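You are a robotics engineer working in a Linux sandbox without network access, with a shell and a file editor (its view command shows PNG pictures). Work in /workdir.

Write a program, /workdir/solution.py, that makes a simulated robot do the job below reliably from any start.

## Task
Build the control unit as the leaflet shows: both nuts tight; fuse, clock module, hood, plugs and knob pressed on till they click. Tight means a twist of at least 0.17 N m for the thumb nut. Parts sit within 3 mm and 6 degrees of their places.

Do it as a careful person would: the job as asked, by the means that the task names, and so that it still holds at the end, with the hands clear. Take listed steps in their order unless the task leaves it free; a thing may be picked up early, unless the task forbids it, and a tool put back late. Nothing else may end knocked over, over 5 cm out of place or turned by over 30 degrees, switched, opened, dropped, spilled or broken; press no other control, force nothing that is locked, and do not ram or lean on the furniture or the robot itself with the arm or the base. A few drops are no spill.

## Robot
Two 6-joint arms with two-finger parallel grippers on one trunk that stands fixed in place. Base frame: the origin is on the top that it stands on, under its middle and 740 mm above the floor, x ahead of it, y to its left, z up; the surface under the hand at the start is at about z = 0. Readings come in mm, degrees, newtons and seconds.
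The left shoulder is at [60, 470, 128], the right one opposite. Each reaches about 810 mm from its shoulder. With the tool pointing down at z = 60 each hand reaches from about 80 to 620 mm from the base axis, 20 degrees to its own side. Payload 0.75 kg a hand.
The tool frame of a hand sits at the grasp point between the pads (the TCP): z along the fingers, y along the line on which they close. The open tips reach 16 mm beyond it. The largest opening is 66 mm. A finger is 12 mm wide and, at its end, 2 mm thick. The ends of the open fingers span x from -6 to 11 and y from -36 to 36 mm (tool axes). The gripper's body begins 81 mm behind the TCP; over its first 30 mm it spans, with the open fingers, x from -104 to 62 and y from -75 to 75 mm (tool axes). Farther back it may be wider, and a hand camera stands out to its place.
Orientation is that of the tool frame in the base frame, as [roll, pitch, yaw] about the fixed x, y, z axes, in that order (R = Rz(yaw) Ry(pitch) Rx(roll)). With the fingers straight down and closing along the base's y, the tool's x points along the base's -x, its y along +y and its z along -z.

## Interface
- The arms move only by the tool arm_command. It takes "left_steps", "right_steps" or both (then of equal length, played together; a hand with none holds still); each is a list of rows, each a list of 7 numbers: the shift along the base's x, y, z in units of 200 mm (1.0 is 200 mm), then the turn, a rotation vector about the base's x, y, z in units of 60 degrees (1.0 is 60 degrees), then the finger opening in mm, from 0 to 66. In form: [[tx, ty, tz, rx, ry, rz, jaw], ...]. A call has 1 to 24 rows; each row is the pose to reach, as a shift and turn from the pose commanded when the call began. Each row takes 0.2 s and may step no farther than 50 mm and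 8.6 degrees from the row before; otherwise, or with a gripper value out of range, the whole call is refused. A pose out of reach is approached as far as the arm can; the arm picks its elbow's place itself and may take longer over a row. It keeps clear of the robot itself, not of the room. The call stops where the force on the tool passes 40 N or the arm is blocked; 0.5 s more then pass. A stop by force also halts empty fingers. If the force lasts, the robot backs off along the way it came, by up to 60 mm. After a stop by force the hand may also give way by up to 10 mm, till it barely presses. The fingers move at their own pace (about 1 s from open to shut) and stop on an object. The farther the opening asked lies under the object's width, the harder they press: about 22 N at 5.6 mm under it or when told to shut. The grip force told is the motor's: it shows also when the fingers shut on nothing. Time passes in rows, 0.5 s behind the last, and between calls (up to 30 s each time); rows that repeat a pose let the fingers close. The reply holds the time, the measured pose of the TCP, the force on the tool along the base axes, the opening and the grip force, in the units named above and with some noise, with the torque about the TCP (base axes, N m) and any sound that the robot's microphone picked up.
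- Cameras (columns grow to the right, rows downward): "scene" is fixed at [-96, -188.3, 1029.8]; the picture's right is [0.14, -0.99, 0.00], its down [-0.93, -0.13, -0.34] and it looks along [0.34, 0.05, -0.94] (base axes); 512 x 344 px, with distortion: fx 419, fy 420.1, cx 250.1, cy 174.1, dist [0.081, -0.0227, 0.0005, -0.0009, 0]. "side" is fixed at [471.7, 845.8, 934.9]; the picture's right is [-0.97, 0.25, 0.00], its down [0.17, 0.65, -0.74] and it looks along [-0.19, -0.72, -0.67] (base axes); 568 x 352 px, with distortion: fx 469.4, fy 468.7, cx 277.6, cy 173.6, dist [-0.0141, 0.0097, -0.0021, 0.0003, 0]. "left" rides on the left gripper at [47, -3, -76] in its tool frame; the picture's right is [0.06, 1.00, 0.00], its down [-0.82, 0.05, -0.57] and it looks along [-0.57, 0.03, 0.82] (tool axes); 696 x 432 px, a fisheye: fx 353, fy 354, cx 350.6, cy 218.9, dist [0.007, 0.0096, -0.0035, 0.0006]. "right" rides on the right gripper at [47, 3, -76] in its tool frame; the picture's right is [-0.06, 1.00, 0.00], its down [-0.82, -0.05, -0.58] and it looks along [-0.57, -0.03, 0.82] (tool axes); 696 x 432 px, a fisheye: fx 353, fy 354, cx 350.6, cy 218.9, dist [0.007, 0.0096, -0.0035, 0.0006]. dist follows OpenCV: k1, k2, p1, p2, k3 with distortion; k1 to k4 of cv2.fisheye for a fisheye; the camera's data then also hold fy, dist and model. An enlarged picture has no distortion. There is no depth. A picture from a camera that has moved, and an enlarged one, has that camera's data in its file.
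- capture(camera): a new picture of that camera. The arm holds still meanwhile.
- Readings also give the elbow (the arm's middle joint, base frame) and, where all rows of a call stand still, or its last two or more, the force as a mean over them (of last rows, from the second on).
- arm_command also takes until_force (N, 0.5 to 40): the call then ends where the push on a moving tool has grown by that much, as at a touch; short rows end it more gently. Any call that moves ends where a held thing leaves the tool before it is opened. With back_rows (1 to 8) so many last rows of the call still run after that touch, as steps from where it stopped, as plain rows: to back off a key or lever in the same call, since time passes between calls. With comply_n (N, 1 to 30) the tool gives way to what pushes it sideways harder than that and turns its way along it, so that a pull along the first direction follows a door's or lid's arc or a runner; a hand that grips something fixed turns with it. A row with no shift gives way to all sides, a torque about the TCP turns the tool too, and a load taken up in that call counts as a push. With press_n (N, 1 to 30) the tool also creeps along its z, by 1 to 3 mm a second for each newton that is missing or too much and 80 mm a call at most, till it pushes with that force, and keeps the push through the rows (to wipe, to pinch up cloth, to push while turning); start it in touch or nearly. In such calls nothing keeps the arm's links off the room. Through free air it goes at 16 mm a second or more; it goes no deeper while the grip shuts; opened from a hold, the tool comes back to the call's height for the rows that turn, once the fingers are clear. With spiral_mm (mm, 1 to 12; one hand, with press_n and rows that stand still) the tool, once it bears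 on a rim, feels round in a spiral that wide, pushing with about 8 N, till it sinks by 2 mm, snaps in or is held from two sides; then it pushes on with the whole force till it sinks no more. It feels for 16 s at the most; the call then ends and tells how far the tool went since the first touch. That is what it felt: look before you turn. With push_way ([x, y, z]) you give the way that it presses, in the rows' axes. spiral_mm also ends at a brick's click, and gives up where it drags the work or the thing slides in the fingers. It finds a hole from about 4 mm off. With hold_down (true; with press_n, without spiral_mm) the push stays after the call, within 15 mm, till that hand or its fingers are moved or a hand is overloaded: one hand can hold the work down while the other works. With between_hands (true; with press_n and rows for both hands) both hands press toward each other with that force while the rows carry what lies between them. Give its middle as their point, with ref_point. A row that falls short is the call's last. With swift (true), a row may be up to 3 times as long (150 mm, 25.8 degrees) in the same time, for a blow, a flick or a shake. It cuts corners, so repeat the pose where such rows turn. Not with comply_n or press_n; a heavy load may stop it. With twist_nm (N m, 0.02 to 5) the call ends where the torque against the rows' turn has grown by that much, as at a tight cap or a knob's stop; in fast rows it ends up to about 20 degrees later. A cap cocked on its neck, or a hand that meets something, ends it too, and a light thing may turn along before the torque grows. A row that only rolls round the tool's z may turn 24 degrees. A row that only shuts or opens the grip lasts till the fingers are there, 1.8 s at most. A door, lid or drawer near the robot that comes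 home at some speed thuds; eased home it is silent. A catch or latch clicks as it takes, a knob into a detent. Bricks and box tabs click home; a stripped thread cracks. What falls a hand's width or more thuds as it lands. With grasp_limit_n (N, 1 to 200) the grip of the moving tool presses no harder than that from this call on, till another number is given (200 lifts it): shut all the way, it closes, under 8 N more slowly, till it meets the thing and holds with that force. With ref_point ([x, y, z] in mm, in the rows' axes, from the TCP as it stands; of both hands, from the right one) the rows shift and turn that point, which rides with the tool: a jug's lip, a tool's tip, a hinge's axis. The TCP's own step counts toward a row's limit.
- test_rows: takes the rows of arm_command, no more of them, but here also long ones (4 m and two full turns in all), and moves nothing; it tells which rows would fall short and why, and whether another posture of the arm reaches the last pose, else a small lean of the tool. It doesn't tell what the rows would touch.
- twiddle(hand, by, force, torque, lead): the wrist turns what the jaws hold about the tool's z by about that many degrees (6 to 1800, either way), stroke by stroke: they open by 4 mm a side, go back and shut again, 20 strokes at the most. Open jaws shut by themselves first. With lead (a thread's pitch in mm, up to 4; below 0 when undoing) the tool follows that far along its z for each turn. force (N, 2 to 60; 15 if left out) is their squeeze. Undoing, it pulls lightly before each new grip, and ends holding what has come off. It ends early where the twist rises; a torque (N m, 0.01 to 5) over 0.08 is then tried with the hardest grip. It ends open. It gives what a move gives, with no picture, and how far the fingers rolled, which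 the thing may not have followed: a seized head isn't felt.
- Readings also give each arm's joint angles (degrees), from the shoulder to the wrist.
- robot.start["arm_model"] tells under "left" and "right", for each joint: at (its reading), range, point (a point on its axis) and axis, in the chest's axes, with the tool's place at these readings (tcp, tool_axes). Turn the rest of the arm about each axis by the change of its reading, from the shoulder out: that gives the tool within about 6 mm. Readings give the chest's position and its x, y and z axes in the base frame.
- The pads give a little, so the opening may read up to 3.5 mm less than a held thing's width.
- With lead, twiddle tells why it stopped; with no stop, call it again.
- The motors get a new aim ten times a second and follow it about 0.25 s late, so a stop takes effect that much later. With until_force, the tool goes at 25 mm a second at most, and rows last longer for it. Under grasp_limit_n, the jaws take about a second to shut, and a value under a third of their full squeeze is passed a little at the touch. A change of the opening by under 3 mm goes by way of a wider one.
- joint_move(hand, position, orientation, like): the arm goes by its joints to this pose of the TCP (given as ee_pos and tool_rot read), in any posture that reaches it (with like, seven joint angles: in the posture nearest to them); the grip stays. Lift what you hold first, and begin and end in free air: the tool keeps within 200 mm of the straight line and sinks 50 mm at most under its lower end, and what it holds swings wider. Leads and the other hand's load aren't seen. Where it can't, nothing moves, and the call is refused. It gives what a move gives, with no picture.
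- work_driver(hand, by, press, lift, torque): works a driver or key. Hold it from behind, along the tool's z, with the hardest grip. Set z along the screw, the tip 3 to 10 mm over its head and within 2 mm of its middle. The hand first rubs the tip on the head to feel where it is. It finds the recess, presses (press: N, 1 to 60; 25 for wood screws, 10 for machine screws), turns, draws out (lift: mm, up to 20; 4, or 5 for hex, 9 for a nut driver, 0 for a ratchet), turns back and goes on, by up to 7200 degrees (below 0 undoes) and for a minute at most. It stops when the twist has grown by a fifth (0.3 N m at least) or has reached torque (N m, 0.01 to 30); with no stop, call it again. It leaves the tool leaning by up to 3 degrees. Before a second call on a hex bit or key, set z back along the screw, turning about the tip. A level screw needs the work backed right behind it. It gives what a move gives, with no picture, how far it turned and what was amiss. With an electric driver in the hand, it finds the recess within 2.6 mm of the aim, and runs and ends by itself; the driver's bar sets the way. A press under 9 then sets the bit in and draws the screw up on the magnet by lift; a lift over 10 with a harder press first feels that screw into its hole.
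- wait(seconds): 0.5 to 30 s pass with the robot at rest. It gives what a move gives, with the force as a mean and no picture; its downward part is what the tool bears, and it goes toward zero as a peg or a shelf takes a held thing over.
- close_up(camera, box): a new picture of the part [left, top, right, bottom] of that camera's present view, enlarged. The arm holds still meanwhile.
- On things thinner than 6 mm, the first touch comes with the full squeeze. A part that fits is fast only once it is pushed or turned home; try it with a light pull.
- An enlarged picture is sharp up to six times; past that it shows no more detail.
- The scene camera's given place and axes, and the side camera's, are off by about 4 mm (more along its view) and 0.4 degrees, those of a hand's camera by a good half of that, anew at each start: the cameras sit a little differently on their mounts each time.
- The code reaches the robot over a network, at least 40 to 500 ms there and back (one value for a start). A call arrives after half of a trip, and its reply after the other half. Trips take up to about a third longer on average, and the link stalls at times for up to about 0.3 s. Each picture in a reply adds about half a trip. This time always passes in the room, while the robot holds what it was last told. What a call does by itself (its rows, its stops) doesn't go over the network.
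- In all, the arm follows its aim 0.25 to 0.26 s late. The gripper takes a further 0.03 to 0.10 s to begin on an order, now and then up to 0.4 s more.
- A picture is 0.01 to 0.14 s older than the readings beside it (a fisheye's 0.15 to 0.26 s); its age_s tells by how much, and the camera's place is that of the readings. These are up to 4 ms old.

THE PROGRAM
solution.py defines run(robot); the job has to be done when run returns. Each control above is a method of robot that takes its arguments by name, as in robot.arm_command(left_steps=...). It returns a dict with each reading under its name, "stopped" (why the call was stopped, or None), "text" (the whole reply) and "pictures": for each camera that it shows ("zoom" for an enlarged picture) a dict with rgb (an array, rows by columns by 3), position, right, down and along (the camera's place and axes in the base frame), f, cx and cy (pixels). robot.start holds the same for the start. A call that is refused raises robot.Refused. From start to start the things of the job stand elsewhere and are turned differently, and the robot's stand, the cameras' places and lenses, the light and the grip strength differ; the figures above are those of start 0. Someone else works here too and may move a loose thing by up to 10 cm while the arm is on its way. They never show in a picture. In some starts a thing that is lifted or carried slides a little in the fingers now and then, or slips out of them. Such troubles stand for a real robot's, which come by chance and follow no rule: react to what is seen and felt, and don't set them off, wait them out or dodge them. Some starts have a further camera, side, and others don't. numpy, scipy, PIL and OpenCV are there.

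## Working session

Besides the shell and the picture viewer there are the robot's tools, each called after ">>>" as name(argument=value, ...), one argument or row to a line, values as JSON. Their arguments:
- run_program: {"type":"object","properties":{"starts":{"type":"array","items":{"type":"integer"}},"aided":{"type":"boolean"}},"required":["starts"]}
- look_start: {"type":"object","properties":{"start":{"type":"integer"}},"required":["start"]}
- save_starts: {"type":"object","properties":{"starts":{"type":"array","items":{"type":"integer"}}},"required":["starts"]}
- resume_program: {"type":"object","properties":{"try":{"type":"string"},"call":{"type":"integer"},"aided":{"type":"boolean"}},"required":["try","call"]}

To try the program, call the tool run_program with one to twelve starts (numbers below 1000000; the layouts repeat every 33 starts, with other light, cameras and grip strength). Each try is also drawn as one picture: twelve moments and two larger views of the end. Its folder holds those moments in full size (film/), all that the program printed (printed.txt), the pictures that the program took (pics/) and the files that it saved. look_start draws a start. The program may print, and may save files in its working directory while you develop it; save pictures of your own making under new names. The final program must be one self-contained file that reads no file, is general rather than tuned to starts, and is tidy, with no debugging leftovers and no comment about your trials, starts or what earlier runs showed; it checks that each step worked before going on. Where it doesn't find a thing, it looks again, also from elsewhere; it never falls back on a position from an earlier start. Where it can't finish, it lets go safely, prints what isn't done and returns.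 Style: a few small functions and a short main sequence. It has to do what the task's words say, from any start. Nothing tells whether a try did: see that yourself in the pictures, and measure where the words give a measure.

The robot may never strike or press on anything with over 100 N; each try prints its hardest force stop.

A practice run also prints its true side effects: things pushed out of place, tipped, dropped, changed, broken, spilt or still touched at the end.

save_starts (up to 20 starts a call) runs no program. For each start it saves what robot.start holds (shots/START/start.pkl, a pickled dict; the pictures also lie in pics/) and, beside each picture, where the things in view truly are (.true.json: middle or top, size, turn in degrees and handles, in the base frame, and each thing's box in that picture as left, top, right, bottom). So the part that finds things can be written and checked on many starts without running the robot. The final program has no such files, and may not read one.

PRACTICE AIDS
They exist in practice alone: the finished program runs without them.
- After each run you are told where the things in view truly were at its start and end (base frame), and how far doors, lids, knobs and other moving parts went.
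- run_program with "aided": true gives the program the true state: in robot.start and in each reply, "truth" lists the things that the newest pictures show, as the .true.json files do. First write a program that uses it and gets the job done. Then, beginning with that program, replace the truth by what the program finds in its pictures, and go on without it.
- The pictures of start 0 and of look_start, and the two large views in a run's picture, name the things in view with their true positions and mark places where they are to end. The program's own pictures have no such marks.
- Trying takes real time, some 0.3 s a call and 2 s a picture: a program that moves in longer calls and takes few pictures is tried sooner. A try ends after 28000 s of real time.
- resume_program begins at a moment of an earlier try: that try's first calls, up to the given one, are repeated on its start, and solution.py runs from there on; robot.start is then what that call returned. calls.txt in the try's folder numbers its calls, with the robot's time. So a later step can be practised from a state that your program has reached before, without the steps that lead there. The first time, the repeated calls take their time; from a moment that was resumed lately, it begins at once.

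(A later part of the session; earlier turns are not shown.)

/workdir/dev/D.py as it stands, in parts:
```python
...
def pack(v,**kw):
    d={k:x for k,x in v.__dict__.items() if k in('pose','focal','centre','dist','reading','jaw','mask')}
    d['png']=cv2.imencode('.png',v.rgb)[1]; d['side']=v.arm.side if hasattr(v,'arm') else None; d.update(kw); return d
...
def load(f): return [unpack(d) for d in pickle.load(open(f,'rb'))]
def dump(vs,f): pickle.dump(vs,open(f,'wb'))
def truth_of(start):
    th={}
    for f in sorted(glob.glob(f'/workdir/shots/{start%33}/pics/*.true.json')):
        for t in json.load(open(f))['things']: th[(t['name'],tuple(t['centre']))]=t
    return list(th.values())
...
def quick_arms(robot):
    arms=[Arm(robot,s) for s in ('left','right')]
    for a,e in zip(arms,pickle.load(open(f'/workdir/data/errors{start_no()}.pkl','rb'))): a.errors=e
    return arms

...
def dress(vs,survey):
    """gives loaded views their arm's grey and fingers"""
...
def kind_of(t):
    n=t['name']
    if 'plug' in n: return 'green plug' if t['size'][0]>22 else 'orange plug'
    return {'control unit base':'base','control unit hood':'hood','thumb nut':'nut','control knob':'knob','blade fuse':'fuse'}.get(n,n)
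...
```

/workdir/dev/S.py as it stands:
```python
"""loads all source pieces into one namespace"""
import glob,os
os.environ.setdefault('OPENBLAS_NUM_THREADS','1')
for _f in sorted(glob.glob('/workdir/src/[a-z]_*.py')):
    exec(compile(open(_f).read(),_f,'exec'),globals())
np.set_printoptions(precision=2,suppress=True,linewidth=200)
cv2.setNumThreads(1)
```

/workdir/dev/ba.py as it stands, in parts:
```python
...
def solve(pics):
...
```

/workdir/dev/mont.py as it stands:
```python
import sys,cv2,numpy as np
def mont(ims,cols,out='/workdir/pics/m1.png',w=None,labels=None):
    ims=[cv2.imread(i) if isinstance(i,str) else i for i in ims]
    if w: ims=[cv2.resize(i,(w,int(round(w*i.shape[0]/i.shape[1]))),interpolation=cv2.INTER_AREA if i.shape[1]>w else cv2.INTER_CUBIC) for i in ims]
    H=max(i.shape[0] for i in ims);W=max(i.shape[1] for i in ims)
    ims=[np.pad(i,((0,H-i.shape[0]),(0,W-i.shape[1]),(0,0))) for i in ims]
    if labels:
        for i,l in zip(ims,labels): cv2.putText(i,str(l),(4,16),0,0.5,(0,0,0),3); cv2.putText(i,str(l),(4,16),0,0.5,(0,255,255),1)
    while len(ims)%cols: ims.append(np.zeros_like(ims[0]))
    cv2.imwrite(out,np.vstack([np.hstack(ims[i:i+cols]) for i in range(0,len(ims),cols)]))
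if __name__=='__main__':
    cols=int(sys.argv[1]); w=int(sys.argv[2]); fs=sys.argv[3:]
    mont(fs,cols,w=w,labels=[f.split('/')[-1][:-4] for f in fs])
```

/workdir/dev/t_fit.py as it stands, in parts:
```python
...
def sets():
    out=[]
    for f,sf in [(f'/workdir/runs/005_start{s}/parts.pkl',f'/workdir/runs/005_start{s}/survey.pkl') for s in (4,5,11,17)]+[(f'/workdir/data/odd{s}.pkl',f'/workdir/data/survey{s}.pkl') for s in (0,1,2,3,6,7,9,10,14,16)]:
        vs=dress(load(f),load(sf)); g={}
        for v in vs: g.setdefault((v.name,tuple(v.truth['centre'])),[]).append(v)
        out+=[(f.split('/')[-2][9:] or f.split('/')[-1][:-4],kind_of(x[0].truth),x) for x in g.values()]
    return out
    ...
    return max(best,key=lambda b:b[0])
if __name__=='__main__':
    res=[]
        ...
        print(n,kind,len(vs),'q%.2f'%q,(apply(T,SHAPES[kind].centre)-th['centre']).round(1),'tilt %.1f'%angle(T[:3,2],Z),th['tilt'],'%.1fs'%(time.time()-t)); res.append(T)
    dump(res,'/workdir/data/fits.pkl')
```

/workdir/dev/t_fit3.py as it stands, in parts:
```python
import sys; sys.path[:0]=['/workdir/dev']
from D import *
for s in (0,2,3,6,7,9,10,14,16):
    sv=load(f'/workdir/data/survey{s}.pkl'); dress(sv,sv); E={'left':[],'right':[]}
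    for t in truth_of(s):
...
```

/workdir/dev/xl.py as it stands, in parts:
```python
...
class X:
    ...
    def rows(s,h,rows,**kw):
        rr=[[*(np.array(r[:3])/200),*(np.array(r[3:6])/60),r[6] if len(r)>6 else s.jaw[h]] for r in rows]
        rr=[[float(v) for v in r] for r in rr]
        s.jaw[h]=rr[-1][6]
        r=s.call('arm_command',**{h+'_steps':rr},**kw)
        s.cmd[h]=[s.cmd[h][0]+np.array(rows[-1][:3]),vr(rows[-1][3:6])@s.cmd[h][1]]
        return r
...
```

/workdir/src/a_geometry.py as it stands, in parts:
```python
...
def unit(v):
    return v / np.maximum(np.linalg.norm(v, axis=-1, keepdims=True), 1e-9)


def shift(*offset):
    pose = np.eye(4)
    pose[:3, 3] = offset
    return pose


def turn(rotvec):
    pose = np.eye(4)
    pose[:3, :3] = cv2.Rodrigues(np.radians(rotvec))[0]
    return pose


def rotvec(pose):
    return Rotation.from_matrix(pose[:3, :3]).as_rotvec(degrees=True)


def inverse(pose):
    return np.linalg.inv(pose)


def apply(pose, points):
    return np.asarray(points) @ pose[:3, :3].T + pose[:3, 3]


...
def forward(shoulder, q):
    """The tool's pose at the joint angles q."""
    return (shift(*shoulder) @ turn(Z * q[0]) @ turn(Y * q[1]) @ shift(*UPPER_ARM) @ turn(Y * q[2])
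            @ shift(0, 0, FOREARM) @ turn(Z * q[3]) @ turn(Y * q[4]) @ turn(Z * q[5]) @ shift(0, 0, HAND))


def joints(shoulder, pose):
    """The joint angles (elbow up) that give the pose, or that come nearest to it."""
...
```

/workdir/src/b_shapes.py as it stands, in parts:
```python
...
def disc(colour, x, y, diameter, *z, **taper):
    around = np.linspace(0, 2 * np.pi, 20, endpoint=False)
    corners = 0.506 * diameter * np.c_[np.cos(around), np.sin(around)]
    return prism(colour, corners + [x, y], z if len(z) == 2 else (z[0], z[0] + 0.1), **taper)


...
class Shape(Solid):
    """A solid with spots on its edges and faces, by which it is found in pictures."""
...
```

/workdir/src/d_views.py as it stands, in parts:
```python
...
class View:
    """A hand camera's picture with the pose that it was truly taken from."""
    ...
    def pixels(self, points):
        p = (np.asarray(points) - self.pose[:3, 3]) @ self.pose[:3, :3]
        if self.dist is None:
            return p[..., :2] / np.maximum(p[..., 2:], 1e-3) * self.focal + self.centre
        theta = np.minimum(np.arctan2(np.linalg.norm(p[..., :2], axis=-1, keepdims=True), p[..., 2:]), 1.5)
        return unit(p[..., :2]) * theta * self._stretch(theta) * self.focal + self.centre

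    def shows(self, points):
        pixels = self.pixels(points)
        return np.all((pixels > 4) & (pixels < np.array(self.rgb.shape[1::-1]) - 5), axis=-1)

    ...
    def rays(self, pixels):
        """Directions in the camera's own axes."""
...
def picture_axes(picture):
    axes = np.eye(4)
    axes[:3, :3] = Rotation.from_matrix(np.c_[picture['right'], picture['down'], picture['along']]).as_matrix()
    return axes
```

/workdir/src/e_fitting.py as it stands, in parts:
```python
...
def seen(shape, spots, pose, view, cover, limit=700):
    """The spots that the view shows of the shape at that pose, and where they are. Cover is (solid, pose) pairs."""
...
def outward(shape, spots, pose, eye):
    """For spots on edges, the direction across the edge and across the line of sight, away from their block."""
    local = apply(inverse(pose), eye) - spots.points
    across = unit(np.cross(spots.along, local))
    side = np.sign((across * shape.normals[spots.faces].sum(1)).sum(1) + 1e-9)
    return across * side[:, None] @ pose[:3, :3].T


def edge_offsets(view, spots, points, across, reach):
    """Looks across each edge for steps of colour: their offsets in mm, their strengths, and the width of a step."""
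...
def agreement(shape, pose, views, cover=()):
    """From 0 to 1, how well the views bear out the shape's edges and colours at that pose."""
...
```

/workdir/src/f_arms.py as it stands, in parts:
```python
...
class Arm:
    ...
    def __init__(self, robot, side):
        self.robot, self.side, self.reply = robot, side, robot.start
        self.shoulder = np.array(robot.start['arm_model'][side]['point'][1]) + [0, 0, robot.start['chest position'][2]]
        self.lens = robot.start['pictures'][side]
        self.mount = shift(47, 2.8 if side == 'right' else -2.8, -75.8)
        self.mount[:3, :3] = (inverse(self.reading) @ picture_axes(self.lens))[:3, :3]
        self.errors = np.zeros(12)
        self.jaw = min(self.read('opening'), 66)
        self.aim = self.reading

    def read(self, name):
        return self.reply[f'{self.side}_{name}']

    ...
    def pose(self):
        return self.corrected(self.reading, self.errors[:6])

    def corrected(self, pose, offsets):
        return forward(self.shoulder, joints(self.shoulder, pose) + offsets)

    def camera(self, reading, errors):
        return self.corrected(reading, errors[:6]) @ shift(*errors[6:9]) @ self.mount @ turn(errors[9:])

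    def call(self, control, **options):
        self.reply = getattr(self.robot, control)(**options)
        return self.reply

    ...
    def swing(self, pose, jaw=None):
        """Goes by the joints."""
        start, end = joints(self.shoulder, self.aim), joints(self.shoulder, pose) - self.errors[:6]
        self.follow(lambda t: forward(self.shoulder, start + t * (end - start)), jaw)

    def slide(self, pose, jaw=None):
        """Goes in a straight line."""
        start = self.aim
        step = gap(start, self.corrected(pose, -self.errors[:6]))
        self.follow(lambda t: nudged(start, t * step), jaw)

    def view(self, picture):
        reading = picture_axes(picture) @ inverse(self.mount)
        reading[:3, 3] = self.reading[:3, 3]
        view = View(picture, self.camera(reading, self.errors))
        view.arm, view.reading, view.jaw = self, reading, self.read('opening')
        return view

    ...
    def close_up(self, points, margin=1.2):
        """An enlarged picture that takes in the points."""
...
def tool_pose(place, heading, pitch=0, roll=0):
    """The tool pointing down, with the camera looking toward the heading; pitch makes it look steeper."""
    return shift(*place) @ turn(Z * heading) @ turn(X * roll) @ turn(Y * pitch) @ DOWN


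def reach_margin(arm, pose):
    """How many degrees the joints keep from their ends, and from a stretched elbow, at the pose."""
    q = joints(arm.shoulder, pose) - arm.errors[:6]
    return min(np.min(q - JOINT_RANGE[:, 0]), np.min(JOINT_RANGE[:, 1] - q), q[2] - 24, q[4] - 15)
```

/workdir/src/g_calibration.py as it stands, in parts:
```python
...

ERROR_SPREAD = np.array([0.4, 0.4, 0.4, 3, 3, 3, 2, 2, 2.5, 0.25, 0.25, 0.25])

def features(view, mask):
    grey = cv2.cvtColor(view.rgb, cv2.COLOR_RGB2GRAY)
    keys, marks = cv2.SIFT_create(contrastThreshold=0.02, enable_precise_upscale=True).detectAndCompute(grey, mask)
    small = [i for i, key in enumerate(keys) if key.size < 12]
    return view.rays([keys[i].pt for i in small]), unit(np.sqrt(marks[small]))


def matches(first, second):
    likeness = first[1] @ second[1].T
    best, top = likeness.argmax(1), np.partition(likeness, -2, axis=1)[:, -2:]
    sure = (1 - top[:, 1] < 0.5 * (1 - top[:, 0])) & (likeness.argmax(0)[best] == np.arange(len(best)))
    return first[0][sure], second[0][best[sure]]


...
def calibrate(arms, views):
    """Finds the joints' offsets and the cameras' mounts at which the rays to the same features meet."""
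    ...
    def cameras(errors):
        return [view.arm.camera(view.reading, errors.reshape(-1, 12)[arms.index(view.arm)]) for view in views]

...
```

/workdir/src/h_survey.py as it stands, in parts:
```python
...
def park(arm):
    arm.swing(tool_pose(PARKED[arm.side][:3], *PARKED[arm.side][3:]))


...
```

```bash
cd /workdir && cat > dev/t_cal2.py <<'E'
import sys; sys.path[:0]=['/workdir/dev']
from D import *
import S
def offline(s):
    sv=load(f'/workdir/data/survey{s}.pkl'); old=pickle.load(open(f'/workdir/data/errors{s}.pkl','rb')); arms=[]
    for side,e in zip(('left','right'),old):
        a=Arm.__new__(Arm); a.side=side; a.shoulder=np.array([60,470 if side=='left' else -470,128.]); v=[v for v in sv if v.side==side][0]
        a.mount=inverse(forward(a.shoulder,joints(a.shoulder,v.reading)+e[:6])@shift(*e[6:9]))@v.pose@inverse(turn(e[9:12])); arms.append(a)
        for v in sv:
            if v.side==side: v.arm=a
    return arms,sv
def cal(arms,views,spread):
    masks={arm:[v.mask for v in views if v.arm is arm][0] for arm in arms}
    found=[features(view,masks[view.arm]) for view in views]
    pairs=[(i,j,*matches(found[i],found[j])) for i,j in itertools.combinations(range(len(views)),2)]
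    pairs=[p for p in pairs if len(p[2])>=8]; n=len(spread[0])
    def cam(v,e): a=v.arm; return shift(*(a.shoulder+e[12:15]))@turn(np.r_[e[15:17],0])@forward(np.zeros(3),joints(a.shoulder,v.reading)+e[:6])@shift(*e[6:9])@a.mount@turn(e[9:12])
    def cameras(errors): return [cam(v,errors.reshape(-1,n)[arms.index(v.arm)]) for v in views]
    def misses(errors):
        poses=cameras(errors)
        a=np.vstack([rays@poses[i][:3,:3].T for i,_,rays,_ in pairs]); b=np.vstack([rays@poses[j][:3,:3].T for _,j,_,rays in pairs])
        t=np.repeat([poses[i][:3,3]-poses[j][:3,3] for i,j,_,_ in pairs],[len(p[2]) for p in pairs],axis=0); across=np.cross(a,t)
        return 353*(across*b).sum(1)/np.sqrt((across**2).sum(1)+(np.cross(b,t)**2).sum(1))
    cross=np.repeat([views[i].arm is not views[j].arm for i,j,_,_ in pairs],[len(p[2]) for p in pairs])
    for sp in spread:
        sp=np.tile(sp,2); errors=np.zeros(len(sp))
        for r in range(16):
            scale,miss=max(0.3,25*0.67**r),misses(errors)
            if r%3==0: slope=np.array([(misses(errors+1e-3*d)-miss)/1e-3 for d in np.eye(len(errors))]).T
            w=1/(1+(miss/scale)**2)**2/(2*scale)**2; H=slope.T@(slope*w[:,None])+np.diag(sp**-2.)
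            errors-=np.linalg.solve(H,slope.T@(w*miss)+errors/sp**2)
        for v,p in zip(views,cameras(errors)): v.pose=p
        yield errors.reshape(2,-1),(abs(miss)<0.4)[~cross].sum(),(abs(miss)<0.4)[cross].sum(),cross.sum()
def judge(s,sv):
    keep=[v.arm for v in sv]; dress(sv,sv); E={'left':[],'right':[]}
    for t in truth_of(s):
        kind=kind_of(t); sh=SHAPES[kind]; c=np.array(t['centre'])
        if t['tilt']>0 or kind in('base',): continue
        T=shift(*c)@turn(Z*t['yaw'])@shift(*-sh.centre)
        for side in E:
            vs=[v for v in sv if v.side==side and v.shows(c) and unit(v.pose[:3,3]-c)[2]>0.7]
            if len(vs)<3: continue
            U=fit(sh,T,vs,8,spread=(9,9,9,.1,.1,5)); E[side].append(np.r_[c,apply(U,sh.centre)-c])
    txt=[]
    for side,e in E.items():
        e=np.array(e); c=e[:,:3]-[270,-50,0]
        A=np.zeros((len(e),2,4)); A[:,0,0]=A[:,1,1]=1; A[:,0,2]=-c[:,1]; A[:,1,2]=c[:,0]; A[:,:,3]=c[:,:2]; A=A.reshape(-1,4); b=e[:,3:5].ravel(); w=np.ones(len(b))
        for _ in range(8): x=np.linalg.lstsq(A*w[:,None],b*w,rcond=None)[0]; w=1/np.sqrt(1+((A@x-b)/0.7)**2)
        txt.append(f'{x[:2].round(1)} r{np.degrees(x[2]):.2f} s{100*x[3]:.2f}% z {np.median(e[:,5]):.1f}')
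    for v,a in zip(sv,keep): v.arm=a
    return ' | '.join(txt)
if __name__=='__main__':
  for s in (0,2,3,7,10):
    arms,sv=offline(s); B=list(ERROR_SPREAD[:12])
    for e,a,b,c in cal(arms,sv,[B+[1e-3]*5,B+[2,2,2,1e-3,1e-3],B+[2,2,2,.2,.2]]):
        print(s,a,b,c,judge(s,sv),e[0,[0,1,2,12,13,14,15,16]].round(1),e[1,[0,1,2,12,13,14,15,16]].round(1))
E
time python dev/t_cal2.py
```

```text
0 2054 324 933 [ 2.6 -0.9] r0.29 s0.05% z -0.6 | [2.8 0.4] r0.24 s0.07% z -0.5 [ 0.9 -0.3  0.1  0.   0.   0.  -0.  -0. ] [ 0.6 -0.1  0.2 -0.  -0.  -0.  -0.   0. ]
0 2057 344 933 [ 2.3 -1.1] r0.08 s0.03% z -0.1 | [ 2.4 -0.5] r0.07 s0.09% z -0.9 [ 0.7 -0.2  0.1  1.6  0.5  1.3 -0.   0. ] [ 0.4 -0.2  0.2 -1.6 -0.5 -1.3  0.  -0. ]
0 2059 352 933 [ 2.2 -1.1] r0.08 s0.02% z -0.0 | [ 2.3 -0.7] r0.09 s0.07% z -0.7 [ 0.7 -0.1  0.1  1.7  0.8  0.9 -0.2  0. ] [ 0.4 -0.1  0.1 -1.7 -0.8 -0.9  0.  -0. ]
2 2323 374 1101 [0.7 1.6] r-0.05 s-0.10% z 1.7 | [ 0.6 -0.1] r0.15 s0.15% z 0.1 [-0.8  0.2 -0.3 -0.  -0.  -0.   0.  -0. ] [ 0.4 -0.1 -0.1  0.   0.   0.  -0.   0. ]
2 2311 420 1101 [1.1 0.9] r0.05 s-0.13% z 0.8 | [0.8 0.7] r0.13 s0.09% z -0.1 [-0.7  0.3 -0.3 -0.4 -1.3 -0.5  0.  -0. ] [ 0.5  0.1 -0.1  0.4  1.3  0.5 -0.   0. ]
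2 2332 424 1101 [1.2 0.9] r0.04 s-0.12% z 0.9 | [0.9 0.8] r0.12 s0.13% z -0.2 [-0.7  0.3 -0.3 -0.4 -1.4 -0.2  0.1 -0.1] [ 0.4 -0.1 -0.   0.4  1.4  0.2 -0.1  0.1]
3 2132 476 1650 [ 5.5 -3.1] r-0.46 s-0.13% z -1.0 | [6.  0.2] r-0.49 s0.04% z -2.1 [ 0.4  0.4 -0.5 -0.   0.  -0.   0.   0. ] [-1.2 -0.   0.3  0.  -0.   0.  -0.  -0. ]
3 2148 568 1650 [ 5.3 -1. ] r-0.37 s-0.12% z -0.8 | [ 5.7 -0.9] r-0.29 s0.10% z -1.0 [ 0.5  0.2 -0.4 -0.9  2.1 -0.9  0.   0. ] [-1.  -0.1  0.2  0.9 -2.1  0.9  0.  -0. ]
3 2167 631 1650 [ 5.7 -0.8] r-0.30 s-0.08% z -0.7 | [ 5.9 -0.7] r-0.25 s0.10% z -0.9 [ 0.5 -0.  -0.4 -0.7  2.2 -0.6  0.   0.3] [-1.   0.2  0.2  0.7 -2.2  0.6  0.1 -0.3]
7 2085 223 1317 [-7.2 -1.5] r0.15 s-0.05% z -3.4 | [-7.1  4.7] r0.21 s0.24% z -2.4 [ 0.7  0.3  0.1 -0.   0.   0.  -0.   0. ] [-1.4  0.5  0.2  0.  -0.  -0.  -0.  -0. ]
7 2082 315 1317 [-8.1  1.2] r0.12 s0.02% z -2.2 | [-7.6  2.5] r0.38 s0.27% z -2.1 [ 0.6  0.1  0.1 -0.9  3.   0.9 -0.   0. ] [-1.2  0.3  0.3  0.9 -3.  -0.9  0.  -0. ]
7 2083 350 1317 [-7.9  1.4] r0.18 s0.10% z -2.0 | [-7.5  2.3] r0.39 s0.27% z -1.8 [ 0.7  0.2  0.1 -0.8  3.4  0.7 -0.2  0.2] [-1.2  0.4  0.3  0.8 -3.4 -0.7  0.1 -0.2]
10 2100 395 1014 [0.9 0.8] r0.66 s0.13% z -0.2 | [1.3 2.9] r0.55 s-0.00% z -0.9 [ 1.  -0.1  0.1  0.   0.   0.  -0.   0. ] [ 0.3  0.  -0.  -0.  -0.  -0.  -0.  -0. ]
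10 2090 430 1014 [0.5 1.1] r0.45 s0.12% z 0.8 | [0.9 1.8] r0.43 s0.06% z -1.1 [ 0.8 -0.1  0.1  1.5  1.   1.  -0.   0. ] [ 0.2 -0.1 -0.  -1.5 -1.  -1.   0.  -0. ]
10 2103 437 1014 [0.6 1. ] r0.48 s0.12% z 0.0 | [0.9 1.7] r0.45 s0.02% z -0.7 [ 0.8 -0.1  0.1  1.6  1.1  0.7 -0.1  0.2] [ 0.2  0.1 -0.1 -1.6 -1.1 -0.7  0.  -0.2]
real	2m10.511s
user	2m8.004s
sys	0m1.972s
```

```bash
cd /workdir && cat > dev/t_dims.py <<'E'
import sys; sys.path[:0]=['/workdir/dev']
from t_fit import *
res=pickle.load(open('/workdir/data/fits.pkl','rb')); allsets=sets()
def dims(kind,rounds=(2.5,2,1.5,1,0.8,0.6)):
    sh=SHAPES[kind]; data=[[vs,T] for (n,k,vs),T in zip(allsets,res) if k==kind and len(vs)>=2]
    for d in data:
        c=[fit(sh,fit(sh,T,d[0],8),d[0],3) for T in (d[1],shift(*d[0][0].truth['centre'])@turn(rotvec(d[1]))@shift(*-sh.centre))]
        d[1]=max(c,key=lambda T:agreement(sh,T,d[0]))
    for span in rounds:
        nb=len(sh.blocks); B=np.zeros((len(sh.normals),6*nb))
        for b,(col,lo,hi) in enumerate(sh.blocks):
            f=sh.firsts[b]; n=sh.normals[f+2:f+2+len(lo)]; s=slice(f+2,f+2+len(lo))
            B[f,6*b+4]=-1; B[f+1,6*b+5]=1; B[s,6*b]=n[:,0]; B[s,6*b+1]=n[:,1]
            if len(lo)>4: B[s,6*b+2]=0.5
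            else: B[s,6*b+2]=abs(n[:,0])/2; B[s,6*b+3]=abs(n[:,1])/2
        H=np.eye(6*nb)/1.0**2; H[[0,1,5],[0,1,5]]=1e5; g=np.zeros(6*nb)
        for b,(col,lo,hi) in enumerate(sh.blocks):
            if sh.size[0]<100 and len(lo)>4: H[[6*b,6*b+1],[6*b,6*b+1]]=1e5
        for d in data:
            vs=d[0]; T=d[1]=fit(sh,d[1],vs,1.5); rows=[]; 
            for i,v in enumerate(vs):
                U=fit(sh,T,[v],1.5,spread=(1,1,.001,.001,.001,.001),axes=v.pose)
                sp,P=seen(sh,sh.edges,U,v,(),2000)
                if len(P)<8: continue
                ac=outward(sh,sp,U,v.pose[:3,3]); off,st,step=edge_offsets(v,sp,P,ac,span)
                ap=st*np.exp(-0.5*(off/max(0.5*span,step))**2); k=ap.argmax(1); r=np.arange(len(P)); w=ap[r,k]/(3*0.3)**2
                co=np.einsum('nk,nkf->nf',ac@U[:3,:3],np.linalg.pinv(sh.normals[sp.faces],rcond=0.2))
                J=np.zeros((len(P),6*nb+6+2*len(vs))); J[:,:6*nb]=co[:,:1]*B[sp.faces[:,0]]+co[:,1:]*B[sp.faces[:,1]]
                J[:,6*nb:6*nb+6]=np.c_[ac,np.radians(np.cross(P-apply(T,sh.centre),ac))]; J[:,6*nb+6+2*i:6*nb+8+2*i]=ac@v.pose[:3,:2]
                rows.append((J,off[r,k]+ac@(U[:3,3]-T[:3,3]),w))
            J,y,w=map(np.concatenate,zip(*rows)); A=J.T@(J*w[:,None]); b=J.T@(w*y); m=6*nb
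            C=np.linalg.inv(A[m:,m:]+np.diag(np.r_[np.full(6,1e-2),np.full(2*len(vs),0.3**-2)]))
            H+=A[:m,:m]-A[:m,m:]@C@A[m:,:m]; g+=b[:m]-A[:m,m:]@C@b[m:]
        x=np.linalg.solve(H,g).reshape(-1,6); new=[]
        for (col,lo,hi),p in zip(sh.blocks,x):
            allp=np.vstack([lo,hi])[:,:2]; c=allp.mean(0); sz=np.ptp(allp,axis=0); sc=1+(p[2:4] if len(lo)==4 else p[2])/sz
            flat=hi[0,2]-lo[0,2]<0.3
            lo2=np.c_[(lo[:,:2]-c)*sc+c+p[:2],lo[:,2]+(p[5] if flat and hi[0,2]>1 else p[4])]; hi2=np.c_[(hi[:,:2]-c)*sc+c+p[:2],hi[:,2]+(p[5] if not flat or hi[0,2]>1 else p[4])]
            if flat: lo2[:,2]=lo[:,2]; hi2[:,2]=hi[:,2]
            if flat and hi[0,2]>1:
                par=[(abs(h[0,2]-lo[0,2]),q[5]) for (_,l,h),q in zip(sh.blocks,x) if h[0,2]-l[0,2]>0.3 and abs(h[0,2]-lo[0,2])<0.2 and (l[:,:2].min(0)<c).all() and (l[:,:2].max(0)>c).all()]
                if par: lo2[:,2]+=par[0][1]; hi2[:,2]+=par[0][1]
            if not flat: lo2[:,2]=np.minimum(lo2[:,2],hi2[:,2]-0.31)
            new.append((col,lo2,hi2))
        sh=Shape(*new,spacing=sh.spacing)
    print(kind,'q',np.array([agreement(sh,T,vs) for vs,T in data]).round(2))
    for (col,lo,hi),h in zip(sh.blocks,np.sqrt(np.diag(np.linalg.inv(H))).reshape(-1,6)):
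        allp=np.vstack([lo,hi])[:,:2]; sz=np.ptp(allp,axis=0)/(1.012 if len(lo)>4 else 1)
        if kind.endswith('plug') and col in('pale','black') and allp.mean(0)[0]<4: continue
        print('   %s %.1f,%.1f %s z %.1f %.1f%s'%(col,*allp.mean(0),'d%.1f'%sz[0] if len(lo)>4 else '%.1fx%.1f'%tuple(sz),lo[0,2],hi[0,2],'' if h[4]<0.3 else '?'),end=';')
    print()
    return sh,data
if __name__=='__main__':
    out={}
    for kind in (sys.argv[1].split(',') if len(sys.argv)>1 else SHAPES):
        sh,data=dims(kind); out[kind]=(sh.blocks,[T for _,T in data])
    dump(out,'/workdir/data/dims.pkl')
E
time python dev/t_dims.py
```

```text
base q [0.28 0.52 0.55 0.55]
   dark -0.0,-0.0 168.9x57.4 z 3.3 8.0;   dark 0.1,-0.1 163.2x52.3 z 12.2 12.5;   dark -0.0,-0.1 7.6x35.7 z 14.0 17.1?;   yellow -0.1,-21.4 89.6x3.3 z 12.5 12.6?;   dark -61.7,3.0 d15.3 z 13.4 16.8?;   dark 61.7,3.0 d15.2 z 13.2 16.7?;   any -61.6,3.0 d5.7 z 17.6 71.5?;   any 61.8,3.1 d5.8 z 17.5 71.5;   any -61.7,3.0 d7.2 z 72.2 73.6;   any 61.4,3.0 d7.4 z 72.6 73.5;
supply board q [0.44 0.49 0.69 0.59 0.59]
   red 0.0,-0.0 155.1x45.8 z 0.3 1.6;   yellow -61.7,3.0 d14.2 z 1.6 1.7?;   any -61.7,3.0 d6.8 z 1.6 1.7?;   yellow 61.7,2.9 d14.3 z 1.6 1.7?;   any 61.7,2.9 d6.8 z 1.6 1.7?;   blue -31.9,2.9 23.4x21.6 z 2.3 17.3?;   black 7.9,2.9 22.8x8.8 z 1.9 9.3?;   any 40.7,11.5 d8.4 z 1.5 14.1?;   any 40.6,-4.5 d8.5 z 1.5 14.0?;   black -4.0,-15.9 9.7x4.1 z 2.3 2.6?;
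logic board q [0.46 0.48 0.61 0.57 0.64]
   green 0.0,-0.0 155.1x45.9 z 0.8 1.6;   yellow -61.7,2.9 d14.2 z 1.6 1.7?;   any -61.7,2.9 d6.6 z 1.6 1.7?;   yellow 61.7,2.8 d14.3 z 1.6 1.7?;   any 61.7,2.9 d6.7 z 1.6 1.7?;   black 37.8,5.7 15.7x18.4 z 2.7 16.6?;   black 3.9,2.8 24.7x10.8 z 2.9 9.7?;   black -29.9,5.9 17.7x14.1 z 2.6 2.9;
display board q [0.41 0.45 0.46 0.66]
   blue 0.0,-0.0 155.2x45.8 z 1.0 1.6;   yellow -61.7,3.0 d14.3 z 1.6 1.7?;   any -61.6,3.0 d6.8 z 1.6 1.7?;   yellow 61.7,2.9 d14.3 z 1.6 1.7?;   any 61.7,2.9 d6.8 z 1.6 1.7?;   green -14.9,13.9 25.8x12.9 z 1.8 19.7;   green -14.9,13.9 21.7x8.6 z 19.7 19.8?;   orange 18.9,13.9 21.0x12.9 z 1.9 19.7?;   orange 18.9,13.9 16.5x8.5 z 19.7 19.8?;   black -15.9,-9.9 31.4x14.6 z 2.0 19.2?;   any -15.9,-9.9 28.1x11.2 z 19.2 19.3?;   any 19.0,-11.0 11.7x11.7 z 2.1 8.5?;   any 18.9,-10.9 d5.9 z 8.3 31.6?;
hood q [0.4  0.58 0.57 0.61]
   cream 0.0,-0.0 168.9x57.7 z 1.3 77.0?;   any -14.9,13.8 28.4x15.4 z 77.0 77.1?;   any 18.9,13.8 23.5x15.5 z 77.0 77.1?;   any -15.9,-10.0 34.4x17.4 z 77.0 77.1?;   any 18.9,-11.1 d9.8 z 77.0 77.1?;
spacer q [0.43 0.53 0.38 0.58 0.52 0.17 0.5  0.49]
   cream -0.0,-0.0 d13.8 z 0.1 22.0;   any 0.0,-0.0 d7.0 z 22.0 22.1?;   any -0.0,0.0 d8.4 z -0.1 0.1;
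nut q [0.6  0.78 0.63 0.69 0.57 0.74 0.76 0.73 0.7  0.5  0.74]
   black 0.0,-0.0 d23.7 z 5.4 13.0;   black 0.0,-0.0 d13.7 z 0.7 4.6;   black -0.0,0.0 d7.2 z 13.0 13.1?;   black 0.0,0.0 d7.0 z -0.1 0.1?;
knob q [0.54 0.47 0.54 0.5  0.43 0.65 0.62]
   black -0.0,-0.0 d21.6 z 1.5 16.0;   pale 0.0,0.0 d15.7 z 16.0 16.1?;   black -0.0,0.0 d6.9 z -0.1 0.1?;
fuse q [0.44 0.64 0.67 0.69]
   red -0.0,0.0 18.6x4.7 z 7.1 19.0;   any -4.6,-0.2 4.9x0.9 z 1.9 7.0;   any 4.6,-0.2 4.9x1.1 z 2.0 7.0;   any -4.5,-0.4 4.9x1.1 z 0.6 2.0;   any 4.7,-0.4 4.8x1.4 z 0.7 2.0;
clock module q [0.66 0.39]
   brown 0.0,-0.0 23.2x13.3 z 7.0 18.5;   black -0.3,0.1 17.5x4.8 z 1.0 6.7;   black -0.3,0.3 17.7x4.1 z 0.2 1.8;
green plug q [0.41 0.57 0.45 0.47]
   green -0.0,-0.0 23.4x12.5 z 10.5 26.0;   green -0.0,0.0 20.6x7.4 z 1.8 10.6;   green 0.1,-0.1 20.5x7.2 z 1.1 2.1;   black 7.6,0.0 3.3x4.3 z 26.0 26.1?;   pale 7.6,-4.2 3.0x2.0 z 26.0 26.1?;   pale 7.6,4.3 3.0x2.0 z 26.0 26.1?;
orange plug q [0.51 0.57]
   orange -0.0,0.0 18.6x12.5 z 10.5 26.0;   orange 0.1,-0.2 15.8x8.0 z 2.3 10.3;   orange 0.3,-0.3 15.1x7.9 z 0.8 2.7;   black 5.0,-0.1 3.3x4.3 z 26.0 26.1?;   pale 5.0,-4.4 3.0x2.0 z 26.0 26.1?;   pale 5.1,4.1 3.0x2.0 z 26.0 26.1?;
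real	2m8.304s
user	1m50.698s
sys	0m12.730s
```

```bash
cd /workdir && python - <<'E'
import re
s=open('src/g_calibration.py').read()
s=s.replace("ERROR_SPREAD = np.array([0.4, 0.4, 0.4, 3, 3, 3, 2, 2, 2.5, 0.25, 0.25, 0.25])","# Joint offsets, the camera's shift and turn on its mount, the shoulder's shift.\nERROR_SPREAD = np.array([0.7, 0.4, 0.4, 3, 3, 3, 2.5, 2.5, 2.5, 0.25, 0.25, 0.25, 2, 2, 1.5])")
s=s.replace("reshape(-1, 12)","reshape(len(arms), -1)")
open('src/g_calibration.py','w').write(s)
s=open('src/f_arms.py').read()
s=s.replace("np.zeros(12)","np.zeros(15)").replace('''        return self.corrected(self.reading, self.errors[:6])

    def corrected(self, pose, offsets):
        return forward(self.shoulder, joints(self.shoulder, pose) + offsets)

    def camera(self, reading, errors):
        return self.corrected(reading, errors[:6]) @ shift(*errors[6:9]) @ self.mount @ turn(errors[9:])
''','''        return self.truly(self.reading, self.errors)

    def truly(self, reading, errors):
        return forward(self.shoulder + errors[12:], joints(self.shoulder, reading) + errors[:6])

    def angles(self, pose):
        """What the joints read at a true pose."""
        return joints(self.shoulder + self.errors[12:], pose) - self.errors[:6]

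    def camera(self, reading, errors):
        return self.truly(reading, errors) @ shift(*errors[6:9]) @ self.mount @ turn(errors[9:12])
''').replace("joints(self.shoulder, pose) - self.errors[:6]","self.angles(pose)").replace("self.corrected(pose, -self.errors[:6])","forward(self.shoulder, self.angles(pose))").replace("joints(arm.shoulder, pose) - arm.errors[:6]","arm.angles(pose)")
open('src/f_arms.py','w').write(s)
E
cat > dev/t_recal.py <<'E'
import sys; sys.path[:0]=['/workdir/dev']
from t_cal2 import *
import S
for s in map(int,sys.argv[1:]):
    arms,sv=offline(s); odd=load(f'/workdir/data/odd{s}.pkl'); masks=[v.mask for v in sv]
    calibrate(arms,sv)
    for v in odd: v.arm=arms[v.side=='right']; v.pose=v.arm.camera(v.reading,v.arm.errors)
    os.makedirs('/workdir/data2',exist_ok=True)
    dump([pack(v) for v in sv],f'/workdir/data2/survey{s}.pkl'); dump([pack(v,name=v.name,truth=v.truth) for v in odd],f'/workdir/data2/odd{s}.pkl'); dump([a.errors for a in arms],f'/workdir/data2/errors{s}.pkl')
E
(python dev/t_recal.py 0 1 2 3 6 > /tmp/a.txt & python dev/t_recal.py 7 9 10 14 16 > /tmp/b.txt; wait); cat /tmp/a.txt /tmp/b.txt | cut -c1-150; mv data data_old; mv data2 data; cp data_old/fits.pkl data/
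cat > dev/t_scale.py <<'E'
import sys; sys.path[:0]=['/workdir/dev']
from D import *
ring=Shape(disc('yellow',0,0,14.3,1.6),disc('any',0,0,6.8,1.65),spacing=1)
out=[]
for s in (0,1,2,3,6,7,9,10,14,16):
    sv=load(f'/workdir/data/survey{s}.pkl'); dress(sv,sv)
    for t in truth_of(s):
        kind=kind_of(t); c=np.array(t['centre'])
        if 'board' not in kind or t['tilt']>2: continue
        sh=SHAPES[kind]; T=shift(*c)@turn(Z*t['yaw'])@shift(*-sh.centre)
        vs=[v for v in sv if v.side=='right' and v.shows(c) and unit(v.pose[:3,3]-c)[2]>0.6]
        T=fit(sh,T,vs,10); P=[apply(fit(ring,T@shift(*p,0),vs,2,spread=(3,3,3,.01,.01,.01)),[0,0,1.6]) for p in POSTS]
        out.append(round(float(np.linalg.norm(P[0]-P[1])),1))
print(out)
E
python dev/t_scale.py
```

```text
calibration [[ 0.79 -0.23  0.13 -2.02  0.01  1.15 -2.89  1.89  0.47 -0.16  0.08  0.05  0.66  0.5   1.07]
 [ 0.53 -0.2   0.19 -1.01 -1.59  4.24 -3.1  -0.4   2.86  0.04 -0.12 -0.05 -0.66 -0.5  -1.07]] 2717 4357
calibration [[-0.4   0.46 -0.76  0.33 -0.18  0.74 -0.08 -2.84 -0.69  0.01  0.07  0.08 -0.57  0.28 -0.66]
 [-0.74  0.11  0.21  1.38  0.3   0.96 -1.72  0.46 -2.51  0.   -0.06 -0.04  0.57 -0.28  0.66]] 2422 4023
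calibration [[-0.76  0.3  -0.31  2.48  0.02  0.34 -2.63  3.78  0.    0.07 -0.17 -0.15 -0.16 -1.21 -0.41]
 [ 0.43  0.05 -0.05 -1.33 -0.25 -2.46 -1.25 -0.9  -0.61 -0.23  0.26  0.17  0.16  1.21  0.41]] 3087 4797
calibration [[ 0.4   0.17 -0.44 -2.67 -2.06 -2.34 -1.52  2.35  0.26  0.09  0.15  0.06 -0.36  2.08 -0.76]
 [-1.12 -0.08  0.24  2.76 -1.21 -6.47 -1.7   2.69  0.86  0.23  0.02 -0.07  0.36 -2.08  0.76]] 3131 5424
calibration [[-0.64 -0.09  0.18  2.73  0.69  1.79 -1.83  1.91 -3.05  0.03  0.17  0.12 -0.5   0.25  0.01]
 [-0.36  0.02 -0.37  2.02  0.53  0.29 -2.3   0.01  2.46 -0.11  0.14  0.1   0.5  -0.25 -0.01]] 2980 4631
calibration [[ 0.61  0.13  0.09 -1.96  2.29  1.    2.24  1.5  -0.4  -0.02  0.04  0.02 -0.34  2.82  0.72]
 [-1.29  0.29  0.29  4.75  0.97 -0.36  1.08  4.17  2.17  0.17  0.04 -0.02  0.34 -2.82 -0.72]] 2751 4765
calibration [[-0.64  0.12 -0.38  1.35  0.28 -0.65 -0.02 -1.6  -5.38 -0.04  0.19  0.14 -0.47 -0.66  0.02]
 [-0.3  -0.08 -0.06  0.11  1.08  3.21 -0.91  0.58  0.43 -0.08 -0.05 -0.01  0.47  0.66 -0.02]] 2709 3950
calibration [[ 0.94 -0.12  0.1  -1.28  1.37 -0.38 -3.07  2.32  0.53 -0.11  0.03 -0.    0.61  1.04  0.82]
 [ 0.28 -0.1  -0.02  1.1  -1.67  2.4   2.9   0.94 -5.54  0.07 -0.05 -0.02 -0.61 -1.04 -0.82]] 2881 4376
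calibration [[-0.05  0.22 -0.27 -0.32 -0.11  4.8   4.86 -0.73 -4.48  0.01 -0.19 -0.09  0.49 -1.06  0.87]
 [ 1.03  0.2  -0.09 -3.93 -0.03  2.58  0.58  2.71 -2.24 -0.04  0.07  0.04 -0.49  1.06 -0.87]] 3279 5398
calibration [[-0.22  0.39 -0.33  1.88  2.25  1.28  4.72  0.87 -5.19 -0.03 -0.07 -0.05  0.68 -0.9   0.44]
 [ 1.6   0.05  0.01 -3.38 -0.95 -1.91  1.12  0.34 -1.4  -0.07  0.17  0.1  -0.68  0.9  -0.44]] 3262 4844
[124.2, 123.9, 124.4, 124.2, 123.9, 124.4, 124.2, 123.9, 123.9, 124.4, 124.5, 124.3, 124.2, 124.1, 123.9, 124.2, 123.9]
```

```bash
cd /workdir && cat > solution.py <<'E'
import sys,os; sys.path.insert(0,'/workdir/dev')
from D import *
def run(robot):
    L,R=arms=quick_arms(robot)
    park(L); R.swing(tool_pose((330,-130,230),10,-35)); R.call('wait',seconds=1)
    out=[dict(robot.capture(camera='right')['pictures']['right'])]
    for b in ([290,20,410,140],[290,150,410,270],[150,60,270,180],[430,60,550,180],[200,0,500,300],[100,0,600,400]):
        out.append(dict(robot.close_up(camera='right',box=b)['pictures']['zoom'],box=b))
    dump(out,'z.pkl')
E
```

```text
(no output)
```

>>> run_program(
  starts=[2],
)

```text
start 2: the program ran to its end; ended at 9 s after 10 calls; force stops 0; side effects: none; picture: runs/008_start2/film.png
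truly, at the start (base frame, mm): control unit base middle [387.0, -97.0, 36.0], turned 5.0 degrees; supply board middle [315.0, -255.0, 22.0], turned -90.0 degrees; logic board middle [440.0, -227.0, 16.0], turned -93.0 degrees; display board middle [202.0, -263.0, 24.0], turned -34.0 degrees; spacer middle [442.0, -29.0, 11.0], turned 161.0 degrees; spacer middle [278.0, 236.0, 11.0], turned 142.0 degrees; spacer middle [459.0, 194.0, 11.0], turned 42.0 degrees; spacer middle [179.0, -61.0, 11.0], turned -99.0 degrees; thumb nut middle [371.0, 13.0, 7.0], turned -9.0 degrees; thumb nut middle [452.0, 30.0, 7.0], turned -111.0 degrees; blade fuse middle [178.0, 9.0, 3.0], turned -153.0 degrees; clock module middle [297.0, 33.0, 9.0], turned 19.0 degrees; terminal plug middle [131.0, 16.0, 13.0], turned -103.0 degrees; terminal plug middle [317.0, 225.0, 13.0], turned -33.0 degrees; control knob middle [241.0, 19.0, 8.0], turned -105.0 degrees; control unit hood middle [293.0, -454.0, 38.0], turned 52.0 degrees
truly, at the end (base frame, mm): control unit base middle [387.0, -97.0, 36.0], turned 5.0 degrees; supply board middle [315.0, -255.0, 22.0], turned -90.0 degrees; logic board middle [440.0, -227.0, 16.0], turned -93.0 degrees; display board middle [202.0, -263.0, 24.0], turned -34.0 degrees; spacer middle [442.0, -29.0, 11.0], turned 161.0 degrees; spacer middle [278.0, 236.0, 11.0], turned 142.0 degrees; spacer middle [459.0, 194.0, 11.0], turned 42.0 degrees; spacer middle [179.0, -61.0, 11.0], turned -99.0 degrees; thumb nut middle [371.0, 13.0, 7.0], turned -9.0 degrees; thumb nut middle [452.0, 30.0, 7.0], turned -111.0 degrees; blade fuse middle [178.0, 9.0, 3.0], turned -153.0 degrees; clock module middle [297.0, 33.0, 9.0], turned 19.0 degrees; terminal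 plug middle [131.0, 16.0, 13.0], turned -103.0 degrees; terminal plug middle [317.0, 225.0, 13.0], turned -33.0 degrees; control knob middle [241.0, 19.0, 8.0], turned -105.0 degrees; control unit hood middle [293.0, -454.0, 38.0], turned 52.0 degrees
```

```bash
cd /workdir && python - <<'E'
import sys; sys.path[:0]=['/workdir/dev']
from D import *
z=pickle.load(open('runs/008_start2/z.pkl','rb'))
print({k:v for k,v in z[0].items() if k!='rgb'})
F=View(z[0],picture_axes(z[0])); fa=features(F,None)
for p in z[1:]:
    V=View(p,picture_axes(p)); h,w=p['rgb'].shape[:2]
    u,v=np.meshgrid(np.arange(w),np.arange(h)); d=V.rays(np.c_[u.ravel(),v.ravel()])@V.pose[:3,:3].T
    W=cv2.remap(F.rgb,F.pixels(d*100).reshape(h,w,2).astype(np.float32),None,cv2.INTER_CUBIC)
    a=cv2.cvtColor(W,cv2.COLOR_RGB2GRAY).astype(np.float32); b=cv2.GaussianBlur(cv2.cvtColor(p['rgb'],cv2.COLOR_RGB2GRAY).astype(np.float32),(0,0),p['f']/353*0.6)
    m=np.zeros((h,w),np.uint8); m[30:-30,30:-30]=1
    cc,M=cv2.findTransformECC(a,b,np.eye(2,3,dtype=np.float32),cv2.MOTION_AFFINE,(3,100,1e-6),m,1)
    c=np.array([w/2,h/2,1]); print(p['box'],(h,w),p['f'],p['cx'],p['cy'],np.array(p['along'])-z[0]['along'],np.array(p['position'])-z[0]['position'],'cc%.3f'%cc,'scale%%',100*(np.diag(M[:,:2])-1),'shift px',M@c-c[:2],'mrad',(M@c-c[:2])/p['f']*1000)
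E
```

```text
{'position': array([ 248.2, -143. ,  265.7]), 'right': array([-0.08,  0.99,  0.07]), 'down': array([ 0.37, -0.04,  0.93]), 'along': array([ 0.93,  0.1 , -0.36]), 'f': 353.0, 'cx': 350.6, 'cy': 218.9, 'fy': 354.0, 'dist': array([ 0.01,  0.01, -0.  ,  0.  ]), 'model': 'fisheye', 'age_s': 0.196}
[290, 20, 410, 140] (696, 696) 1708.2 351.3 1082.8 [0. 0. 0.] [0. 0. 0.] cc0.983 scale%% [0.15 0.19] shift px [3.4  3.64] mrad [1.99 2.13]
[290, 150, 410, 270] (696, 696) 2002.4 351.4 400.2 [ 0.  0. -0.] [ 0.   0.  -0.1] cc0.988 scale%% [-0.16 -0.09] shift px [3.91 4.43] mrad [1.96 2.21]
[150, 60, 270, 180] (696, 696) 1530.3 1052.8 849.7 [ 0.  0. -0.] [-0.1  0.  -0.1] cc0.988 scale%% [-0.04 -0.14] shift px [2.98 2.89] mrad [1.95 1.89]
[430, 60, 550, 180] (696, 696) 1534.8 -352.6 850.5 [ 0.  0. -0.] [-0.1  0.  -0.2] cc0.992 scale%% [ 0.08 -0.39] shift px [2.77 3.  ] mrad [1.81 1.96]
[200, 0, 500, 300] (696, 696) 665.5 349.5 518.5 [-0.  0. -0.] [-0.1  0.  -0.2] cc0.975 scale%% [-0.05  0.02] shift px [1.06 1.57] mrad [1.59 2.36]
[100, 0, 600, 400] (696, 696) 344.8 349.1 381.3 [-0.  0. -0.] [-0.1  0.  -0.3] cc0.775 scale%% [-0.   -0.11] shift px [0.36 0.64] mrad [1.06 1.85]
```

```bash
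cd /workdir && cat > solution.py <<'E'
import sys,os; sys.path.insert(0,'/workdir/dev')
from D import *
def run(robot):
    L,R=arms=quick_arms(robot)
    park(L)
    for A,place,hd in ((R,(330,-130,230),10),(L,(330,30,230),-10)):
        A.swing(tool_pose(place,hd,-35)); A.call('wait',seconds=1)
        f=robot.capture(camera=A.side)['pictures'][A.side]; F=View(f,picture_axes(f)); out=[]
        for b in ([290,20,410,140],[290,150,410,270],[230,20,470,260],[180,0,520,340]):
            p=robot.close_up(camera=A.side,box=b)['pictures']['zoom']
            V=View(p,picture_axes(p)); h,w=p['rgb'].shape[:2]
            u,v=np.meshgrid(np.arange(w),np.arange(h)); d=V.rays(np.c_[u.ravel(),v.ravel()])@V.pose[:3,:3].T
            W=cv2.remap(F.rgb,F.pixels(d*100).reshape(h,w,2).astype(np.float32),None,cv2.INTER_CUBIC)
            a=cv2.cvtColor(W,cv2.COLOR_RGB2GRAY).astype(np.float32); b=cv2.GaussianBlur(cv2.cvtColor(p['rgb'],cv2.COLOR_RGB2GRAY).astype(np.float32),(0,0),p['f']/353*0.6)
            m=np.zeros((h,w),np.uint8); m[30:-130,30:-30]=1
            cc,M=cv2.findTransformECC(a,b,np.eye(2,3,dtype=np.float32),cv2.MOTION_AFFINE,(3,100,1e-6),m,1)
            c=np.array([w/2,h/2-50,1]); out+=[int(p['f']),(M@c-c[:2])/p['f']*1000]
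        print(A.side,f['f'],f['cx'],f['cy'],*out); park(A)
E
```

```text
(no output)
```

>>> run_program(
  starts=[3,7],
)

```text
start 3: the program ran to its end; ended at 32 s after 17 calls; force stops 0; side effects: none; picture: runs/009_start3/film.png
truly, at the start (base frame, mm): control unit base middle [260.0, -43.0, 36.0], turned -88.0 degrees; supply board middle [171.0, -299.0, 18.0], turned -174.0 degrees; logic board middle [377.0, -63.0, 8.0], turned -71.0 degrees; display board middle [97.0, -160.0, 16.0], turned -95.0 degrees; spacer middle [153.0, 102.0, 11.0], turned 30.0 degrees; spacer middle [273.0, 73.0, 25.0], turned 95.0 degrees; spacer middle [460.0, 250.0, 11.0], turned -97.0 degrees; spacer middle [292.0, -158.0, 11.0], turned -126.0 degrees; thumb nut middle [502.0, 216.0, 7.0], turned -116.0 degrees; thumb nut middle [158.0, -11.0, 7.0], turned -10.0 degrees; blade fuse middle [466.0, 23.0, 3.0], turned -106.0 degrees; clock module middle [409.0, 89.0, 17.0], turned -90.0 degrees; terminal plug middle [487.0, 165.0, 13.0], turned -171.0 degrees; terminal plug middle [333.0, 40.0, 13.0], turned -180.0 degrees; control knob middle [182.0, 192.0, 8.0], turned 138.0 degrees; control unit hood middle [266.0, -463.0, 38.0], turned 137.0 degrees
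truly, at the end (base frame, mm): control unit base middle [260.0, -43.0, 36.0], turned -88.0 degrees; supply board middle [171.0, -299.0, 18.0], turned -174.0 degrees; logic board middle [377.0, -63.0, 8.0], turned -71.0 degrees; display board middle [97.0, -160.0, 16.0], turned -95.0 degrees; spacer middle [153.0, 102.0, 11.0], turned 30.0 degrees; spacer middle [273.0, 73.0, 25.0], turned 95.0 degrees; spacer middle [460.0, 250.0, 11.0], turned -97.0 degrees; spacer middle [292.0, -158.0, 11.0], turned -126.0 degrees; thumb nut middle [502.0, 216.0, 7.0], turned -116.0 degrees; thumb nut middle [158.0, -11.0, 7.0], turned -10.0 degrees; blade fuse middle [466.0, 23.0, 3.0], turned -106.0 degrees; clock module middle [409.0, 89.0, 17.0], turned -90.0 degrees; terminal plug middle [487.0, 165.0, 13.0], turned -171.0 degrees; terminal plug middle [333.0, 40.0, 13.0], turned -180.0 degrees; control knob middle [182.0, 192.0, 8.0], turned 138.0 degrees; control unit hood middle [266.0, -463.0, 38.0], turned 137.0 degrees
right 353.0 350.6 218.9 1708 [2.27 1.93] 2002 [2.24 2.24] 877 [2.38 2.36] 574 [2.44 2.06]
left 353.0 350.6 218.9 1708 [2.07 1.62] 2002 [2.71 1.6 ] 877 [3.07 1.06] 574 [2.53 0.54]

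start 7: the program ran to its end; ended at 36 s after 17 calls; force stops 0; side effects: none; picture: runs/009_start7/film.png
truly, at the start (base frame, mm): control unit base middle [292.0, -48.0, 36.0], turned 90.0 degrees; supply board middle [92.0, -253.0, 9.0], turned 154.0 degrees; logic board middle [410.0, -342.0, 16.0], turned 94.0 degrees; display board middle [152.0, -43.0, 16.0], turned 58.0 degrees; spacer middle [159.0, 158.0, 11.0], turned 81.0 degrees; spacer middle [431.0, 44.0, 11.0], turned -54.0 degrees; spacer middle [198.0, 259.0, 7.0], turned -178.0 degrees; spacer middle [321.0, 107.0, 25.0], turned -136.0 degrees; thumb nut middle [495.0, 198.0, 7.0], turned -76.0 degrees; thumb nut middle [244.0, -204.0, 15.0], turned 156.0 degrees; blade fuse middle [414.0, -70.0, 3.0], turned 48.0 degrees; clock module middle [377.0, -127.0, 9.0], turned -168.0 degrees; terminal plug middle [95.0, 172.0, 13.0], turned -170.0 degrees; terminal plug middle [388.0, 25.0, 13.0], turned -92.0 degrees; control knob middle [187.0, 131.0, 11.0], turned -98.0 degrees; control unit hood middle [275.0, -441.0, 38.0], turned 94.0 degrees
truly, at the end (base frame, mm): control unit base middle [292.0, -48.0, 36.0], turned 90.0 degrees; supply board middle [92.0, -253.0, 9.0], turned 154.0 degrees; logic board middle [410.0, -342.0, 16.0], turned 94.0 degrees; display board middle [152.0, -43.0, 16.0], turned 58.0 degrees; spacer middle [159.0, 158.0, 11.0], turned 81.0 degrees; spacer middle [431.0, 44.0, 11.0], turned -54.0 degrees; spacer middle [198.0, 259.0, 7.0], turned -178.0 degrees; spacer middle [321.0, 107.0, 25.0], turned -136.0 degrees; thumb nut middle [495.0, 198.0, 7.0], turned -76.0 degrees; thumb nut middle [244.0, -204.0, 15.0], turned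 156.0 degrees; blade fuse middle [414.0, -70.0, 3.0], turned 48.0 degrees; clock module middle [377.0, -127.0, 9.0], turned -168.0 degrees; terminal plug middle [95.0, 172.0, 13.0], turned -170.0 degrees; terminal plug middle [388.0, 25.0, 13.0], turned -92.0 degrees; control knob middle [187.0, 131.0, 11.0], turned -98.0 degrees; control unit hood middle [275.0, -441.0, 38.0], turned 94.0 degrees
right 353.0 350.6 218.9 1708 [2.34 2.05] 2002 [2.45 2.24] 877 [2.42 2.43] 574 [2.5  2.26]
left 353.0 350.6 218.9 1708 [2.17 1.99] 2002 [2.49 1.64] 877 [3.1  0.93] 574 [3.93 0.2 ]
```

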